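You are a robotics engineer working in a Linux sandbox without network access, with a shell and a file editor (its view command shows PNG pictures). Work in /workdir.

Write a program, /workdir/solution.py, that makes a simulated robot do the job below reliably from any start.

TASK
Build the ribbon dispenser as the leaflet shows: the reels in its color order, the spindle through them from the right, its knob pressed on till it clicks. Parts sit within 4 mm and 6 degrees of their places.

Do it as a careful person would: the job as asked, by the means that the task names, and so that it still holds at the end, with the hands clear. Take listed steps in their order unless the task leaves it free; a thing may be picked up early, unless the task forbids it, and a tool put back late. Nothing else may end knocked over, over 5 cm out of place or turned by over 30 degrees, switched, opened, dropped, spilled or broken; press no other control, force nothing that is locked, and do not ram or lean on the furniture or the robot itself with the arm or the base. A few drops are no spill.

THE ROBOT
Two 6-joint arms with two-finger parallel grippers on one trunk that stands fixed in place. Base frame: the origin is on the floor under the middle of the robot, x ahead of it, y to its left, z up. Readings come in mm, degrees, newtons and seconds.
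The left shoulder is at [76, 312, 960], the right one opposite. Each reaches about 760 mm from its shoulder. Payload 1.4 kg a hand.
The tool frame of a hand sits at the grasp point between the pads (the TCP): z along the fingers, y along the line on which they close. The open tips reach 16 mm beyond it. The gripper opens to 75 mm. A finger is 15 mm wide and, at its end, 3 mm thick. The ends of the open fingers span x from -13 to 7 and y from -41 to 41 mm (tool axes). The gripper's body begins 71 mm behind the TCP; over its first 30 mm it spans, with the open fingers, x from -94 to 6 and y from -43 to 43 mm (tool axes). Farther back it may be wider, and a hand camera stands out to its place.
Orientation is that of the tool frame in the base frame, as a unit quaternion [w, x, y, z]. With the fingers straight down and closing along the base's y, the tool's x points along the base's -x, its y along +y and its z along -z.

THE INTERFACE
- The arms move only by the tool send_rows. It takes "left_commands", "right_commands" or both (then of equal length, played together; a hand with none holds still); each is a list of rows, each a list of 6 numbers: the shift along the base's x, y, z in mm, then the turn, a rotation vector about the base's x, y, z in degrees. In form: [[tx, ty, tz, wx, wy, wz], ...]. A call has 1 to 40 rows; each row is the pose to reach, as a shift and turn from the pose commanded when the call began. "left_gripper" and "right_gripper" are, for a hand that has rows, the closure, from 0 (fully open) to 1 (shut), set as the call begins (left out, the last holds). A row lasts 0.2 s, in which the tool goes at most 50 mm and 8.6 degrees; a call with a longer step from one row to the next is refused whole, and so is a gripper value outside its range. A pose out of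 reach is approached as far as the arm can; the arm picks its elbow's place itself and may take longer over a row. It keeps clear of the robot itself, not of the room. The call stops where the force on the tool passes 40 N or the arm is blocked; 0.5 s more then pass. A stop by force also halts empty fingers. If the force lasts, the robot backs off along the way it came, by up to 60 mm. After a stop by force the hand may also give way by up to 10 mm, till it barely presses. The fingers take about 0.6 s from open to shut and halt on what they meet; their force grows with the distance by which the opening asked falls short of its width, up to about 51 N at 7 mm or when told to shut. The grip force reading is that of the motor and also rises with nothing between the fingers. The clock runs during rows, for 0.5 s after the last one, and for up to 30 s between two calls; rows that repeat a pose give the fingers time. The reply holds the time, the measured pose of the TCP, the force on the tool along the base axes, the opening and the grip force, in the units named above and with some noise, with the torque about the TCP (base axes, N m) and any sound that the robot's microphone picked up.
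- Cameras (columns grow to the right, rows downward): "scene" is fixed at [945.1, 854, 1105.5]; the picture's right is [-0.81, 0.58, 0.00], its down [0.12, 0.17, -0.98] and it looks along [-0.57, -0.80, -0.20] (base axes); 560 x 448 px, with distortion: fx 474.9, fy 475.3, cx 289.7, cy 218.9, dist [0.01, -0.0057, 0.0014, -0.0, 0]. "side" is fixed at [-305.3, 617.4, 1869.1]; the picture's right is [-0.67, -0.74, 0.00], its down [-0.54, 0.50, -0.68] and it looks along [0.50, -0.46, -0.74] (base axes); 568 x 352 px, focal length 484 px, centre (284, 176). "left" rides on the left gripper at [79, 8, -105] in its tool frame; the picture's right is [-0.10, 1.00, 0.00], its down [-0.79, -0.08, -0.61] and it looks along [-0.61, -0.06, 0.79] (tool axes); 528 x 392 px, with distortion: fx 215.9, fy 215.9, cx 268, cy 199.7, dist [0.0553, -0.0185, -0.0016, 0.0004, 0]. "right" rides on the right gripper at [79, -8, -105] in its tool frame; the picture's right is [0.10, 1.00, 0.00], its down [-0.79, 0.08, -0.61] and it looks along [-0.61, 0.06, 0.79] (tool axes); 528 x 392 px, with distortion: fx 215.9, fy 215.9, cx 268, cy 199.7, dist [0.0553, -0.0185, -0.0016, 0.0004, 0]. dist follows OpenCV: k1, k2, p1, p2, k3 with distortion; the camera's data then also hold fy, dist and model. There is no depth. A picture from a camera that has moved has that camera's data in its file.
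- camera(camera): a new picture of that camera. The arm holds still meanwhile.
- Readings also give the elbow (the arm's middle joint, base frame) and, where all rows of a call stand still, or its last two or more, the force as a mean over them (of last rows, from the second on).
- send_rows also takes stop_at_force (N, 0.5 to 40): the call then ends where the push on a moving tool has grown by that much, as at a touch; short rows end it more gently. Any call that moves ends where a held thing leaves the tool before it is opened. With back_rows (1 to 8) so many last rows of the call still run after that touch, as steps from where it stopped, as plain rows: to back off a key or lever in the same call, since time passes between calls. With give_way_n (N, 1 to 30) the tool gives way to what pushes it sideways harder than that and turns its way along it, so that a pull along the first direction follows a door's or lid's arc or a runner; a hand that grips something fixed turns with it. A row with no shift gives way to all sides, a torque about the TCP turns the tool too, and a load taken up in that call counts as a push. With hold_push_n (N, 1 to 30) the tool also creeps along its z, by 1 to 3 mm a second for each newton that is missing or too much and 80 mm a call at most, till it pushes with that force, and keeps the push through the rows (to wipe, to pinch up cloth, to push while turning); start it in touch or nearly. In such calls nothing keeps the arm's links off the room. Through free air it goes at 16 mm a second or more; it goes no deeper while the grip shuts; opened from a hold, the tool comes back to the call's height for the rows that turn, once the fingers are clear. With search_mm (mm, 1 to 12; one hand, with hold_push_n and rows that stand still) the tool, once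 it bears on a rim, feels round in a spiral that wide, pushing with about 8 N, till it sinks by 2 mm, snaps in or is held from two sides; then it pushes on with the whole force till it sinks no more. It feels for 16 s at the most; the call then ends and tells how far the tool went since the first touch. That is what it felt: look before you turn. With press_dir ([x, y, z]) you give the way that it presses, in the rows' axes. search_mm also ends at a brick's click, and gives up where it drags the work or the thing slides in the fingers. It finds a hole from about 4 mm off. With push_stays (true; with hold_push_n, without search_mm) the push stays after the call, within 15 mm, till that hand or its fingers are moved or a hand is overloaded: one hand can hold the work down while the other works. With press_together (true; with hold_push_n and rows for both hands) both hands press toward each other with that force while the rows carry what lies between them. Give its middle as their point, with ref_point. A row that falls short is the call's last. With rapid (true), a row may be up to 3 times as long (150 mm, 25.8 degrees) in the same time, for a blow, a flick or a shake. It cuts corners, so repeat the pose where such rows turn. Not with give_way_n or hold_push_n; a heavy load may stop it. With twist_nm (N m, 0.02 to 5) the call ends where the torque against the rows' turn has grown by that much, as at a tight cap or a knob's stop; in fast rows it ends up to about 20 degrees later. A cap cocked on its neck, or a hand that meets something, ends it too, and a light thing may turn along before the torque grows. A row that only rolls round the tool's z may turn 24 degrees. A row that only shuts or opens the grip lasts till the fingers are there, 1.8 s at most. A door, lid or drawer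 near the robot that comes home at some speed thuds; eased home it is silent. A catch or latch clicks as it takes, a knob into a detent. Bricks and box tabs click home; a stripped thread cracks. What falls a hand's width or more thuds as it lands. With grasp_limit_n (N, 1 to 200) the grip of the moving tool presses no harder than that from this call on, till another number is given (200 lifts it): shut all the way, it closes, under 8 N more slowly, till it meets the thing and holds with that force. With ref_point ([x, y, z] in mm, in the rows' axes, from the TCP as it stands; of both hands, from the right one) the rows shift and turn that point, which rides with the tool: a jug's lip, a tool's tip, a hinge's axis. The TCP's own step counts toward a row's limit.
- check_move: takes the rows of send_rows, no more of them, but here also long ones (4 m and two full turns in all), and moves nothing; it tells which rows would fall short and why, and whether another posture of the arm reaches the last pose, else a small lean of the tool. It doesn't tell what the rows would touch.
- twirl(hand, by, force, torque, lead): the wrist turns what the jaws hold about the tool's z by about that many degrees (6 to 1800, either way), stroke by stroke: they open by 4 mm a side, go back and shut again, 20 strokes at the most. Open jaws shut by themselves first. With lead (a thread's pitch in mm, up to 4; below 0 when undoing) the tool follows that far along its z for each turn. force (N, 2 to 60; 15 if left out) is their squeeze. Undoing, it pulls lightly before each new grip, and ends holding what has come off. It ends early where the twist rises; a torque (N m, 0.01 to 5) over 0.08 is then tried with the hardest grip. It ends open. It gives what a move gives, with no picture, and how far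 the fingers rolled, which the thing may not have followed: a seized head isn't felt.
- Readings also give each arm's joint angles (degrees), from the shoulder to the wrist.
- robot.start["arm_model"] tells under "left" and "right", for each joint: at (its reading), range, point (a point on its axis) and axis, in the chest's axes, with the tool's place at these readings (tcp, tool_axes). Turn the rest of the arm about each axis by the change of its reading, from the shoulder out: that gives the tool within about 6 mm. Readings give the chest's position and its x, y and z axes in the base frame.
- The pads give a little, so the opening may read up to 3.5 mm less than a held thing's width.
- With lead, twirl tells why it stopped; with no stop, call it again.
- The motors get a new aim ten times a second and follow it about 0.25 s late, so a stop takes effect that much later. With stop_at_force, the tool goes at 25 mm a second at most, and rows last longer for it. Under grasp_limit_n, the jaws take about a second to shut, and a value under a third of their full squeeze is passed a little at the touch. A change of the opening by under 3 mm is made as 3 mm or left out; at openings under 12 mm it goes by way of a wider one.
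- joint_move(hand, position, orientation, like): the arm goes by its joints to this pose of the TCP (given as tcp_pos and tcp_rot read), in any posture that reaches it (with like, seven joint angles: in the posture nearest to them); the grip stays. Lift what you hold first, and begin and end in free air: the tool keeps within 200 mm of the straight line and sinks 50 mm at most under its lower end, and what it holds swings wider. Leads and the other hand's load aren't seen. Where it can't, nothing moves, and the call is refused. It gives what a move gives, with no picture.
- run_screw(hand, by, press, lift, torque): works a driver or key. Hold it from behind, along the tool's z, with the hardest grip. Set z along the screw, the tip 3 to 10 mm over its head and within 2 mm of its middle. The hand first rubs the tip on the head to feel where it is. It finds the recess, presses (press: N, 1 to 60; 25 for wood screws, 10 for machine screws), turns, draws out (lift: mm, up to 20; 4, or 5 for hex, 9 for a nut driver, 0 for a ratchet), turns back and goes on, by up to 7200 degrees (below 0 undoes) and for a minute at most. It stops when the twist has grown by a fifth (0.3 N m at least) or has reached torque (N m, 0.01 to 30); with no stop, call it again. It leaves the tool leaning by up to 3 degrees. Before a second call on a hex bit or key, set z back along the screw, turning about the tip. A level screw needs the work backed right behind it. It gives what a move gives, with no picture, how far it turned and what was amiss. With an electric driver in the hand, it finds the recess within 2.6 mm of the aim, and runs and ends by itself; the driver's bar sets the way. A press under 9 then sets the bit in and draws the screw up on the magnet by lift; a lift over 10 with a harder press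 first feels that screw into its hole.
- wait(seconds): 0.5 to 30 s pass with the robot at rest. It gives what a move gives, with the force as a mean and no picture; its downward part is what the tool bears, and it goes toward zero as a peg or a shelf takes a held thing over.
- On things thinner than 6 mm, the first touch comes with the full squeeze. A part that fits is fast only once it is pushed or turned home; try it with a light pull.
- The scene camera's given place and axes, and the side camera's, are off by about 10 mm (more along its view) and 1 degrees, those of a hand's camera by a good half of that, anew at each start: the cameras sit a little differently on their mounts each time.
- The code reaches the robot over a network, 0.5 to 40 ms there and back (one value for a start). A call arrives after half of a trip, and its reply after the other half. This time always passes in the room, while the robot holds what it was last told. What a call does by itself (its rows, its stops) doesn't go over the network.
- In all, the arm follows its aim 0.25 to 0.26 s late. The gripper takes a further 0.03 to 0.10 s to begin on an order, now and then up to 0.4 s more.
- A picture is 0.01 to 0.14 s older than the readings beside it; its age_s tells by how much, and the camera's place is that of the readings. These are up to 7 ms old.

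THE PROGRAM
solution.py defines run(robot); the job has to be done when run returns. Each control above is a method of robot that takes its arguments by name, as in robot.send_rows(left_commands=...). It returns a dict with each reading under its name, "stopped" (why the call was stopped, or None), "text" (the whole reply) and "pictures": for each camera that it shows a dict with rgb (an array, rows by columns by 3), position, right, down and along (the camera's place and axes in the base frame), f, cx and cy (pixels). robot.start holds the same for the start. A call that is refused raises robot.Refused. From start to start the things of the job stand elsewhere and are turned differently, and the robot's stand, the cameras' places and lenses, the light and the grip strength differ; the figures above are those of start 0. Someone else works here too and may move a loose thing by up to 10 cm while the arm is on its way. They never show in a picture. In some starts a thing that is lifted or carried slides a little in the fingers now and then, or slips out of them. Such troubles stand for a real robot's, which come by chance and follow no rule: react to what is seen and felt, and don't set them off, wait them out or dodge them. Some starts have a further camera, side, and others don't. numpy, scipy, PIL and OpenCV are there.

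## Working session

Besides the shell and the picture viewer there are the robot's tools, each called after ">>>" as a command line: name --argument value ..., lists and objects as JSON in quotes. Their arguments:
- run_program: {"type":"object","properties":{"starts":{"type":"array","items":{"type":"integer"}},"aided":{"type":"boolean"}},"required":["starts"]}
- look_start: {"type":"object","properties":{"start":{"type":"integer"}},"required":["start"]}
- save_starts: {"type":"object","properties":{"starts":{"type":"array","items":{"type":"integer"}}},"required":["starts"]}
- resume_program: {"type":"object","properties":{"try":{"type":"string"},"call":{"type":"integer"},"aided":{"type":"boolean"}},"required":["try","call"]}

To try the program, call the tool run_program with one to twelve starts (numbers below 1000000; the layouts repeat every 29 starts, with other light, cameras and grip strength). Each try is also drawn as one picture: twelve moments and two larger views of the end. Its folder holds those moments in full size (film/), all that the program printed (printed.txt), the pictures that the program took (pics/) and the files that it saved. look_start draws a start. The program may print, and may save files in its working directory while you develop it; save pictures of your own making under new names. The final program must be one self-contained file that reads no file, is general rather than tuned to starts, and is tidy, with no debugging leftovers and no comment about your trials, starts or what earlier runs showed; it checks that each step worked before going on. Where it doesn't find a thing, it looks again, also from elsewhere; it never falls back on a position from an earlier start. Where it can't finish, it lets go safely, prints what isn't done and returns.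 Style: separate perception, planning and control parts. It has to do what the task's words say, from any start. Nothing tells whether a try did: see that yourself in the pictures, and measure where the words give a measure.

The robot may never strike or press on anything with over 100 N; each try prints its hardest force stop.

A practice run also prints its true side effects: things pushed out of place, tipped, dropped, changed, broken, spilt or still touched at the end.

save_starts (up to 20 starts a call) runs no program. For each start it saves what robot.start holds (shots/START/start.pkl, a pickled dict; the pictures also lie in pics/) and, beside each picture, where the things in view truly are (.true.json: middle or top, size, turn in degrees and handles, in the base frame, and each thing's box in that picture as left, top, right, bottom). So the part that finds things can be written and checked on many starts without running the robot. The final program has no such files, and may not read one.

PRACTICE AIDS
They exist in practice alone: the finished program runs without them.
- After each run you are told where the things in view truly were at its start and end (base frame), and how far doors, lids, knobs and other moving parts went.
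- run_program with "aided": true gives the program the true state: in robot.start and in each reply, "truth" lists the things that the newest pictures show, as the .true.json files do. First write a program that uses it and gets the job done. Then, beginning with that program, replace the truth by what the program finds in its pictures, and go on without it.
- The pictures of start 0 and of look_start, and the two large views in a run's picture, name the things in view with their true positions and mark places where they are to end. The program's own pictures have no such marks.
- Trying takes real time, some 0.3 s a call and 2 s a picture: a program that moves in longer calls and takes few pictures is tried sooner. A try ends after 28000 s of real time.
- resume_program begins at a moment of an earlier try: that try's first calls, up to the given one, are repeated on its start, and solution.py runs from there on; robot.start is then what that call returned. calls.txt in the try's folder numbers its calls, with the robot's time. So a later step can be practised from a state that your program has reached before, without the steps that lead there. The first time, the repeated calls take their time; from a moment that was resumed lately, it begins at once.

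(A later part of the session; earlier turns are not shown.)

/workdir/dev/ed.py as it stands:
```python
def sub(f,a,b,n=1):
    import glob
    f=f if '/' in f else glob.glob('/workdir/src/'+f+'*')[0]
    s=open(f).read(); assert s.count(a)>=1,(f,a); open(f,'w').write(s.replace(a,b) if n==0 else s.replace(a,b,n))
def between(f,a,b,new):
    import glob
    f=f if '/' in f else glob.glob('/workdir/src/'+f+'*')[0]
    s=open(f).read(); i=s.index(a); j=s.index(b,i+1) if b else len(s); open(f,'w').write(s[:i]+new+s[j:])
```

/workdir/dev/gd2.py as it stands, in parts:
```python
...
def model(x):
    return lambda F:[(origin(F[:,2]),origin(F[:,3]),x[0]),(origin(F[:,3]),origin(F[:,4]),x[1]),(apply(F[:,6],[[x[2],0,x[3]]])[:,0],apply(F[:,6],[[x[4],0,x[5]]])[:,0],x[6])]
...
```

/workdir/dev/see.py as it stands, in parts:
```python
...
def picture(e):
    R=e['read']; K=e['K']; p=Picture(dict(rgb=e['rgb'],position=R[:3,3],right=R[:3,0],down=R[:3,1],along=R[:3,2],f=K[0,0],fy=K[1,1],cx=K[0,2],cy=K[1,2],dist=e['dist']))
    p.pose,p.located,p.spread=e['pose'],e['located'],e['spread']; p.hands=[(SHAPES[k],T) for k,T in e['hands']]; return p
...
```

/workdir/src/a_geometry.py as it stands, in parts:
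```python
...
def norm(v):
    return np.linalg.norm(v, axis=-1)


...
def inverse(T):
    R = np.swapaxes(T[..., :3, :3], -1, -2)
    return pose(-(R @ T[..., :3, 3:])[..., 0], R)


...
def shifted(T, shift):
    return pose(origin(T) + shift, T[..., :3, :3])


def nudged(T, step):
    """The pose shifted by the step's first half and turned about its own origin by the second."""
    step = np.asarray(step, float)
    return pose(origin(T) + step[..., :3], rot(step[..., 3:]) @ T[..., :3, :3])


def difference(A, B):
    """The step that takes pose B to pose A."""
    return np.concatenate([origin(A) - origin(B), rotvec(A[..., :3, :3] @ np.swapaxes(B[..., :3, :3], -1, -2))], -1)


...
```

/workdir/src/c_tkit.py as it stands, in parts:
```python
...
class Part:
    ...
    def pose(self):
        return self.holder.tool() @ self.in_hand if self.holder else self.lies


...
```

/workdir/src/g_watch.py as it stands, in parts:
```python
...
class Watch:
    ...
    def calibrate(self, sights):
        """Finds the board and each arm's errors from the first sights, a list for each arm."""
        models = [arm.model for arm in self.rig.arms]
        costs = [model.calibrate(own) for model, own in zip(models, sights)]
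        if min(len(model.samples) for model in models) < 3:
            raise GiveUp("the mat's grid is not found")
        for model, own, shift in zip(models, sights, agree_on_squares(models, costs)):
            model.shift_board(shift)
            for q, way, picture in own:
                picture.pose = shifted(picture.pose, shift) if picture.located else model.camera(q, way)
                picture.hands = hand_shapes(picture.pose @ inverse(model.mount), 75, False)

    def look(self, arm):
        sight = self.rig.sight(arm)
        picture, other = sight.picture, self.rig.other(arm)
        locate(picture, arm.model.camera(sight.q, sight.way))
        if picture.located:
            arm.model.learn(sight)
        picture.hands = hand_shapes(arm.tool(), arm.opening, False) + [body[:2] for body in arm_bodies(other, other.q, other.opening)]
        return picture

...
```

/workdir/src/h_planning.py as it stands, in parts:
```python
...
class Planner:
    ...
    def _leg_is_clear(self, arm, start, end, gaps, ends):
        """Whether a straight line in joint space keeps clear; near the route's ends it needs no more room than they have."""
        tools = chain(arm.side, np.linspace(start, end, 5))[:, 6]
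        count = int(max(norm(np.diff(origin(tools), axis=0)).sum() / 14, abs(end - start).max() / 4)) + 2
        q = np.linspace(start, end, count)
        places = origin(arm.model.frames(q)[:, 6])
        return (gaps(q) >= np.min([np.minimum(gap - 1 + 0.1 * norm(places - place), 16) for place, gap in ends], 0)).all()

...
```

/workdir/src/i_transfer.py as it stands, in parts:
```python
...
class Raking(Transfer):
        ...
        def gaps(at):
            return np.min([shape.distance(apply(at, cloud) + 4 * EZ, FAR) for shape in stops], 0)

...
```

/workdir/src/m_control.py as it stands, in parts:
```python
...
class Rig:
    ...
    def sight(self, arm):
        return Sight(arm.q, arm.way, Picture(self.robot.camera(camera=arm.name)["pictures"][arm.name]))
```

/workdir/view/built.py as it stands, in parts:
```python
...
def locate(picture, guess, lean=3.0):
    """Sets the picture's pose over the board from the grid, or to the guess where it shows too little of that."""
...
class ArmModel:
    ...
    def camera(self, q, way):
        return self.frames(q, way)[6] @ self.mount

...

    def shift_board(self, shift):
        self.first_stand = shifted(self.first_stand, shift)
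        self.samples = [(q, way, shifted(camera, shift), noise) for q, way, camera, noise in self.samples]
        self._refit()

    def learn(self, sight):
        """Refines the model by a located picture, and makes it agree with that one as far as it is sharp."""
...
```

```bash
cd /workdir; cat > dev/t.py <<'E'
from ed import *
sub('f_','''    def shift_board(self, shift):
        self.first_stand = shifted(self.first_stand, shift)
        self.samples = [(q, way, shifted(camera, shift), noise) for q, way, camera, noise in self.samples]
''','''    def rebase(self, T):
        """Changes to a board frame in which the present one has this pose."""
        self.first_stand = T @ self.first_stand
        self.samples = [(q, way, T @ camera, noise) for q, way, camera, noise in self.samples]
''')
sub('g_watch','model.shift_board(shift)','model.rebase(pose(shift))')
sub('g_watch','''        locate(picture, arm.model.camera(sight.q, sight.way))
        if picture.located:
            arm.model.learn(sight)
''','''        expected = arm.model.camera(sight.q, sight.way)
        locate(picture, expected)
        if picture.located:
            self._keep_up_with_board(picture, expected)
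            arm.model.learn(sight)
''')
sub('g_watch','''    def look(self, arm):''','''    def _keep_up_with_board(self, picture, expected):
        """A camera that is found well beside its expected pose means that the loose board has shifted, for both arms alike."""
        miss = difference(picture.pose, expected) * [1, 1, 0, 0, 0, 1]
        if norm(miss[:2]) > 5 + 2 * norm(picture.spread[:2]) or abs(miss[5]) > 0.9:
            for arm in self.rig.arms:
                arm.model.rebase(nudged(expected, miss) @ inverse(expected))

    def look(self, arm):''')
sub('h_','''        return (gaps(q) >= np.min([np.minimum(gap - 1 + 0.1 * norm(places - place), 16) for place, gap in ends], 0)).all()''','''        climb = 0.3 if arm.load else 0.1
        return (gaps(q) >= np.min([np.minimum(gap - 1 + climb * norm(places - place), 16) for place, gap in ends], 0)).all()''')
E
python3 dev/t.py; grep -n "shift_board" dev/*.py src/*.py | head -3; sed -n '/== saved 8/,$p' runs/039_start29/full.txt | grep -v "aimed in" | cut -c1-150 | head -42
```

```text
dev/cal2.py:13:        M[n].shift_board(s)
dev/t.py:2:sub('f_','''    def shift_board(self, shift):
dev/t.py:10:sub('g_watch','model.shift_board(shift)','model.rebase(pose(shift))')
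== saved 8 call 500 t 930 real 813
[509] RAKE right from [169.0 -337.7 3.0] at [174.4 -395.7 3.5] [-1.0 0.2 0.0] 90.0 to [147.1 -368.8 6.0] turn -92
   [526] top rail moved [16.7 32.0 -1.6 -10.4 9.9 -90.0]
[526] RAKE right from [163.8 -336.8 4.4] at [165.3 -408.1 3.5] [-1.0 0.2 0.0] 70.0 to [156.2 -354.0 6.0] turn -58
   [542] top rail moved [-1.9 19.1 -0.0 0.0 -0.0 -127.9]
[542] RAKE right from [154.4 -334.9 6.0] at [143.7 -420.2 3.5] [-1.0 0.3 -0.0] 90.0 to [149.0 -364.9 6.0] turn -74
   [556] top rail moved [21.7 37.9 -3.0 -1.1 -3.0 -132.0]
[556] PLAN top rail: right w30 yaw43 tilt28 direct cost 4.2  0.3s
   [564] grasped, opening 29.1
   [573] measured tips [1.8 -0.7 48.7 2.2 -0.7 45.9] turn [1.0 0.1 0.1] base [-0.2 -0.0 -0.0]
   [582] measured tips [-0.3 -2.3 14.9 0.4 -2.3 15.4] turn [-0.2 0.2 0.2] base [-0.1 2.1 -0.0]
   [591] line -> tips [-0.1 1.5 13.9 0.2 1.5 11.8] turn [0.7 -0.2 0.1] F [-0.7 -0.4 0.7]
   [592] line -> tips [0.3 5.1 17.5 0.8 5.2 11.1] turn [2.2 -0.5 0.2] F [-1.7 -2.0 3.2]
   [593] line -> tips [-0.3 -1.2 15.8 -0.6 -1.2 16.7] turn [-0.3 0.2 -0.1] F [0.1 -0.4 -0.4]
   [601] measured tips [0.9 1.9 19.1 1.4 1.9 17.9] turn [0.4 -0.2 0.2] base [0.1 -1.4 0.0]
   [606] line -> tips [0.1 2.6 15.1 0.4 2.6 11.9] turn [1.1 -0.4 0.1] F [1.6 -0.3 1.5]
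   [607] line -> tips [-0.2 5.8 17.8 0.5 6.0 11.1] turn [2.4 -0.6 0.2] F [-1.7 -1.3 3.8]
   [608] line -> tips [1.1 -1.0 18.4 0.8 -1.0 19.3] turn [-0.3 -0.2 -0.1] F [5.3 -0.8 1.1]
   [616] measured tips [3.2 0.3 16.4 1.2 0.3 16.1] turn [0.1 0.0 -0.7] base [0.1 -0.2 0.0]
   [618] line -> tips [-0.3 3.6 15.3 0.6 3.7 11.1] turn [1.5 -0.3 0.3] F [-3.9 -0.2 1.2]
   [619] line -> tips [1.6 -0.2 20.0 1.3 -0.2 20.4] turn [-0.2 -0.5 -0.1] F [2.8 0.1 -0.6]
   [627] measured tips [-0.7 -1.5 15.4 1.0 -1.5 16.7] turn [-0.4 -0.4 0.6] base [-0.0 0.0 -0.0]
   [630] line -> tips [0.9 2.2 14.2 1.2 2.2 11.4] turn [1.0 -0.6 0.1] F [-3.8 -0.2 0.3]
   [631] line -> tips [0.7 5.6 17.4 1.5 5.7 10.7] turn [2.4 -0.8 0.2] F [-4.4 -0.7 3.1]
   [632] line -> tips [-1.0 -0.0 15.8 -0.8 -0.0 15.9] turn [-0.0 0.1 0.1] F [-4.0 0.3 -1.6]
   [642] measured tips [0.6 1.5 18.0 -0.6 1.5 16.2] turn [0.6 0.4 -0.4] base [-0.0 0.0 0.0]
   [646] line -> tips [-0.9 1.7 13.1 -0.0 1.7 11.1] turn [0.7 -0.3 0.3] F [6.4 -0.3 1.5]
   [647] line -> tips [-0.8 6.7 18.2 0.3 6.9 10.4] turn [2.7 -0.5 0.4] F [0.6 -0.6 3.9]
   [648] line -> tips [1.8 0.2 19.1 1.5 0.2 19.0] turn [0.0 -0.2 -0.1] F [4.8 -0.1 0.6]
   [657] measured tips [4.4 -0.5 15.3 4.9 -0.5 16.4] turn [-0.4 -0.8 0.2] base [0.1 0.0 0.0]
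   [658] line -> tips [3.6 2.7 14.4 3.9 2.7 11.6] turn [1.0 -1.1 0.1] F [6.9 0.0 1.9]
   [659] line -> tips [-0.4 -0.7 15.5 -0.9 -0.7 16.1] turn [-0.2 0.0 -0.2] F [0.4 -1.3 -0.9]
   [668] measured tips [-1.7 -1.8 17.3 -2.0 -1.8 18.7] turn [-0.5 -0.5 -0.1] base [-0.1 0.1 0.0]
   [669] line -> tips [-3.0 2.7 14.3 -2.7 2.8 10.8] turn [1.2 0.3 0.1] F [-7.3 -0.9 -0.3]
   [670] line -> tips [-0.2 -0.5 16.8 -0.4 -0.5 17.2] turn [-0.1 0.1 -0.0] F [3.7 0.1 0.3]
   [679] measured tips [3.0 5.9 19.1 2.8 5.9 19.1] turn [-0.0 -0.7 -0.1] base [-0.3 -0.1 -0.0]
   [682] line -> tips [0.6 4.5 16.8 1.3 4.5 12.0] turn [1.7 -0.5 0.2] F [-4.8 0.5 -0.3]
   [683] line -> tips [0.3 0.4 17.3 0.6 0.4 17.5] turn [-0.1 -0.0 0.1] F [1.1 -0.3 -1.3]
top rail: the top rail does not find its way in
[688] PLAN top rail: right w30 yaw89 tilt29 direct cost 0.0  0.3s
   [695] measured tips [1.1 -0.7 46.7 0.7 -0.7 46.8] turn [-0.0 0.2 -0.1] base [0.4 -0.1 -0.0]
   [703] measured tips [1.0 -1.2 19.8 0.7 -1.2 20.2] turn [-0.2 -0.4 -0.1] base [-0.2 -0.1 -0.0]
```

```bash
cd /workdir && ls && wc -l src/* && ls runs | tail -12
```

```text
dev
pics
runs
shots
solution.py
src
start0
view
   111 src/a_geometry.py
    76 src/b_kinematics.py
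   140 src/c_shapes.py
   186 src/c_tkit.py
   236 src/d_picture.py
    86 src/e_fitting.py
   122 src/f_calibration.py
   254 src/g_search.py
    75 src/g_watch.py
   171 src/h_planning.py
   354 src/i_transfer.py
   236 src/m_control.py
    52 src/n_moving.py
    89 src/o_scouting.py
    92 src/p_handling.py
   168 src/q_seating.py
   116 src/r_building.py
  2564 total
038_start20
038_start22
038_start6
038_start9
039_start29
039_start35
039_start37
039_start38
039_start42
039_start47
039_start53
039_start55
```

```bash
cd /workdir && cat src/r_building.py src/q_seating.py
```

```text
class Builder:
    """Goes through the leaflet's steps."""

    ATTEMPTS = 8

    def __init__(self, robot):
        self.rig, self.kit = Rig(robot), Kit()
        self.planner, self.watch = Planner(self.rig, self.kit), Watch(self.rig, self.kit)
        self.mover = Mover(self.planner)
        self.scout, self.handler = Scout(self.mover, self.watch), Handler(self.mover, self.watch)
        self.seater = Seater(self.handler)

    def bring(self, part):
        """Takes the part, changes the hold until one suits its seat, and seats it."""
        for changes in range(6):
            self.refresh(part)
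            if part.seated:
                return
            transfer = Transfer(self.planner, part)
            try:
                hold, change = transfer.plan(changes)
            except OutOfReach:
                self.handler.rake(part)
                continue
            if not part.holder:
                self.handler.pick(part, hold, transfer.way_out())
            if change is None:
                self.seater.seat(part)
            elif change.in_air:
                self.handler.hand_over(part, change.taker, change.station)
            else:
                self.handler.lay_down(part, change.station)
        if not part.seated:
            raise Setback(f"the {part.name} comes no nearer its seat")

    def disengage(self, arm):
        """Notes what a hand still holds, and takes it into free air."""
        kit, part = self.kit, arm.load
        if part and arm.opening < part.grasp.width - 4.5:
            part.lies, part.doubtful, part.holder, arm.load = part.pose, True, None, None
        elif part and part.seated:
            self.handler.let_go(part)
        elif part and kit.guided(part):
            arm.line(shifted(arm.tool(), Transfer(self.planner, part).way_out()), free=False)
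        if not arm.load and arm.opening < 70:
            self.mover.open_hand(arm, arm.opening + 30)
        if arm.snagged or self.planner.gauge(arm)(arm.q[None])[0] < 8:
            for thing in [kit.base] + [arm.load] * bool(arm.load):
                thing.doubtful |= arm.snagged
            arm.snagged = False
            self.mover.draw_back(arm)

    def recover(self):
        """After a setback: takes both hands into free air, and an empty one out of the way of one that holds a part."""
        first, second = sorted(self.rig.arms, key=lambda arm: bool(arm.load) and not arm.load.seated)
        try:
            self.disengage(first)
            if second.load and not first.load:
                with suppress(Setback):
                    self.mover.park(first)
        finally:
            self.disengage(second)

    def refresh(self, part):
        """Makes sure of where the base and the part are."""
        if part.holder and part.doubtful and not self.scout.inspect_held(part):
            self.handler.put_aside(part)
        for thing in (self.kit.base, part):
            if not thing.holder and (thing.lies is None or thing.doubtful and not self.scout.inspect(thing)):
                self.scout.find(thing, thing.lies)
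            thing.doubtful = False
        part.seated |= not part.holder and self.kit.in_seat(part) and (part is not self.kit.knob or self.rig.clicked)

    def persist(self, name, step):
        """Does a step, anew after each setback."""
        for attempt in range(self.ATTEMPTS):
            try:
                if attempt:
                    self.recover()
                return step()
            except Setback as setback:
                print(f"{name}: {setback}")
        raise GiveUp(f"too many setbacks with the {name}")

    def fit(self, part):
        self.persist(part.name, partial(self.bring, part))

    def build(self):
        """Posts and reels are looked over before the spindle locks them in, and everything at the end, when only the rail can be reset."""
        kit = self.kit
        self.scout.survey()
        for stage in (kit.posts + kit.reels, kit.parts, [kit.rail]):
            if not all(part.seated for part in stage):
                for part in stage:
                    self.fit(part)
                self.persist("review", self.scout.review)

    def withdraw(self):
        """Lays down whatever is still held and takes both hands clear."""
        steps = [self.recover] + [partial(self.handler.put_aside, part) for part in self.kit.parts]
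        for step in steps + [partial(self.mover.travel, arm, self.planner.rest(arm)) for arm in self.rig.arms]:
            try:
                step()
            except Setback as setback:
                print(f"while withdrawing: {setback}")


def run(robot):
    builder = Builder(robot)
    try:
        builder.build()
    except (GiveUp, Setback) as reason:
        print(f"Giving up: {reason}.")
    builder.withdraw()
    missing = [part.name for part in builder.kit.parts if not part.seated]
    print(f"Not done: {', '.join(missing)}." if missing else "The ribbon dispenser is built.")
class Seater:
    """Puts a held part into its seat, watched by both hand cameras."""

    HOVER = 5.0
    PRESS_FORCES = (3, 6, 9, 12, 15, 18, 22, 26, 30, 34)

    def __init__(self, handler):
        self.handler, self.mover, self.watch, self.planner = handler, handler.mover, handler.watch, handler.planner
        self.rig, self.kit = handler.rig, handler.kit

    def short(self, part):
        return self.kit.progress(part)[0]

    def goal(self, part, short, aside=np.zeros(3)):
        """The tool's pose with the part on its way in, so far short of home and with its tips so far aside."""
        way_in = self.kit.way_in(part)
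        T = shifted(part.kind.nearest(self.kit.home(part), part.pose), -short * way_in)
        if part is self.kit.spindle:
            T = nudged(T, np.r_[0 * aside, np.degrees(np.cross(way_in, aside)) / norm(part.kind.tips[0])])
        else:
            T = shifted(T, aside)
        return T @ inverse(part.in_hand)

    def measure(self, eyes, *things, earlier=()):
        """Brings the base, and some other things, up to date from new pictures; tells whether they all show."""
        pictures, shown = [*earlier] + [self.watch.look(arm) for arm in eyes], True
        for thing in (self.kit.base, *things):
            seen = self.watch.follow(thing, pictures)
            if seen is Seen.GONE:
                thing.doubtful = True
                raise Setback(f"the {thing.name} is not seen where it should be")
            shown &= seen is Seen.THERE
        return shown

    def view(self, part, beside, points=None):
        """Takes the free hand's camera to where it sees a held part's tips from another side than the eye beside does."""
        arm, kind = part.holder, part.kind
        if points is None:
            near_tips = part.shape.skin[norm(part.shape.skin[:, None] - kind.tips).min(1) < 100]
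            points = apply(self.goal(part, kind.entry + 8) @ part.in_hand, np.vstack([near_tips[::1 + len(near_tips) // 20], kind.tips.repeat(6, 0)]))
        hiding = self.kit.things(part) + [body[:2] for body in arm_bodies(arm, arm.q, arm.opening)]
        later = np.array([self.goal(part, short) for short in (kind.entry + kind.lead + 10, kind.entry / 2, -10)] + [backed(self.goal(part, 0), STAND_OFF)])
        later = arm.model.joints_for(np.concatenate([later, shifted(later, -15 * arm.side * EY)]))
        return self.mover.to_view(self.rig.other(arm), points, hiding, later, beside=[origin(beside.tool() @ beside.model.mount)],
                                  downward=35, along=self.kit.way_in(part))

    def measure_in_depth(self, part, eyes):
        """Measures a held part with the free hand's camera in two places, since one alone can't tell how far off it is."""
        earlier = [self.watch.look(arm) for arm in eyes[1:]]
        moved = bool(earlier) and self.view(part, eyes[1])
        self.measure(eyes if moved else eyes[:1], part, earlier=earlier)

    def come_near(self, part):
        """Carries the part to before its seat, and the other hand's camera to where it sees both. Gives the arms that look."""
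        arm, kind = part.holder, part.kind
        tool, _ = Transfer(self.planner, part).seat_for()
        self.mover.travel(arm, arm.model.joints_for(shifted(tool, -self.kit.way_in(part) * (kind.entry + kind.lead))))
        for points in (None, apply(self.kit.base.lies, FRAME.sketch)):
            eyes = [arm] + [self.rig.other(arm)] * self.view(part, arm, points)
            if self.measure(eyes, part):
                break
        if not np.isfinite(Transfer(self.planner, part).seat_for(spare=-1)[1]):
            raise Setback(f"the {part.name} can't be seated as it is held")
        return eyes

    def aim(self, part, mouth, aside):
        """Brings the part to where a stroke of one joint takes it into a mouth; gives that stroke for each mm."""
        arm, kind, way_in = part.holder, part.kind, self.kit.way_in(part)
        stroke, slant = arm.stroke_for(apply(part.pose, kind.tips).mean(0), way_in)
        target = shifted(self.goal(part, mouth, aside), -self.HOVER * slant)
        metric = tolerances(self.kit.base.lies, *kind.aim)
        metric[:3, :3] = metric[:3, :3] @ (np.eye(3) + np.outer(way_in - slant, way_in))
        if norm(difference(target, arm.tool()) * [1, 1, 1, 2, 2, 2]) > 8:
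            arm.line(target, free=mouth == kind.entry)
        arm.settle(target, apply(part.in_hand, kind.tips), metric, 10)
        return stroke

    def enter(self, part, eyes, mouth, depth=4):
        """Finds the way into a mouth; where the part lands on its rim it is drawn back and aimed anew, a little to one side."""
        kind = part.kind
        for tries, aside in enumerate([np.zeros(3), *spiral(kind.way_in, 7) * np.outer(np.linspace(1.1, 2.4, 7), kind.aim[0])]):
            self.aim(part, mouth, aside)
            if mouth != kind.entry:
                self.measure(eyes)
            elif tries or part not in self.kit.reels:
                self.measure_in_depth(part, eyes)
            else:
                self.measure(eyes, part)
            if self.thrust(part, eyes, mouth, aside, depth):
                return
            part.holder.line(self.goal(part, mouth + self.HOVER), free=False)
        raise Setback(f"the {part.name} does not find its way in")

    def thrust(self, part, eyes, mouth, aside, depth):
        """One try at a mouth; tells whether the part went in that deep. A part that is caught in it but sticks is pushed harder.

        The loose base gives way to the spindle's level push, so there only pictures tell.
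        """
        arm, stroke = part.holder, self.aim(part, mouth, aside)
        inside = arm.q + stroke * (self.short(part) - mouth + 1.5)
        onward = arm.straight(arm.model.frames(inside, arm.way)[6], self.goal(part, mouth - 9), 4)
        arm.follow([*eased(arm.q, inside, 4), inside, *onward], free=False)
        if part is self.kit.spindle:
            if not self.measure(eyes):
                raise Setback("no picture shows whether the spindle goes in")
        elif self.short(part) > mouth - depth and self.kit.progress(part)[1] < 3:
            arm.line(self.goal(part, mouth - 20), step=4, free=False)
        return self.short(part) < mouth - depth

    def push_home(self, part):
        for beyond in (1, 4, 8):
            part.holder.line(self.goal(part, -beyond), step=4, free=False)
            if self.short(part) < 1.5:
                break

    def back_up(self, arm):
        """Takes hold of the spindle's head, so that the knob has something to be pressed against."""
        spindle = self.kit.spindle
        self.handler.grasp(spindle, arm, Transfer(self.planner, spindle).hold_in_seat(arm), alone=False)
        spindle.seated = True
        arm.relax()

    def press(self, knob):
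        """Presses knob and spindle together, harder and harder, until the knob clicks."""
        way = self.kit.way_in(knob)
        pushes = {knob.holder: way, self.kit.spindle.holder: -way}
        starts = {arm: (arm.q, arm.bend(push, origin(arm.load.pose)), origin(arm.load.pose)) for arm, push in pushes.items()}
        last = 0
        for force in self.PRESS_FORCES:
            ramp = np.linspace(last, force, 4)[[1, 2, 3, 3]]
            try:
                self.rig.send({arm: [arm.leading(q, np.clip(2 * bend, -1, 1)) + f * bend for f in ramp] for arm, (q, bend, _) in starts.items()})
                last = force
            except Blocked:
                last = 0
            finally:
                knob.seated = self.rig.clicked
            if self.rig.clicked or max(norm(origin(arm.load.pose) - place) for arm, (_, _, place) in starts.items()) > 15:
                break
        self.rig.send({arm: np.linspace(arm.command, arm.resting(arm.q), 5)[1:] for arm in starts})
        if not self.rig.clicked:
            raise Setback("the knob does not click")

    def seat(self, part):
        eyes = self.come_near(part)
        if part is self.kit.knob:
            self.measure_in_depth(part, eyes)
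            self.back_up(self.rig.other(part.holder))
            self.rig.clicked = False
            self.enter(part, eyes[:1], part.kind.entry, 6)
            self.press(part)
            for held in (self.kit.spindle, part):
                self.handler.let_go(held)
                held.lies = held.kind.nearest(self.kit.home(held), held.lies)
        else:
            for mouth in part.kind.mouths:
                self.enter(part, eyes, mouth)
            self.push_home(part)
            self.handler.let_go(part)
        self.check(part, eyes)

    def check(self, part, eyes):
        """Notes the part as seated if new pictures show it so, else as in need of a closer look."""
        pictures = [self.watch.look(arm) for arm in eyes]
        self.watch.follow(self.kit.base, pictures)
        seen = self.watch.follow(part, pictures)
        part.seated = part.seated or seen is Seen.THERE and self.kit.in_seat(part)
        part.doubtful = not part.seated
```

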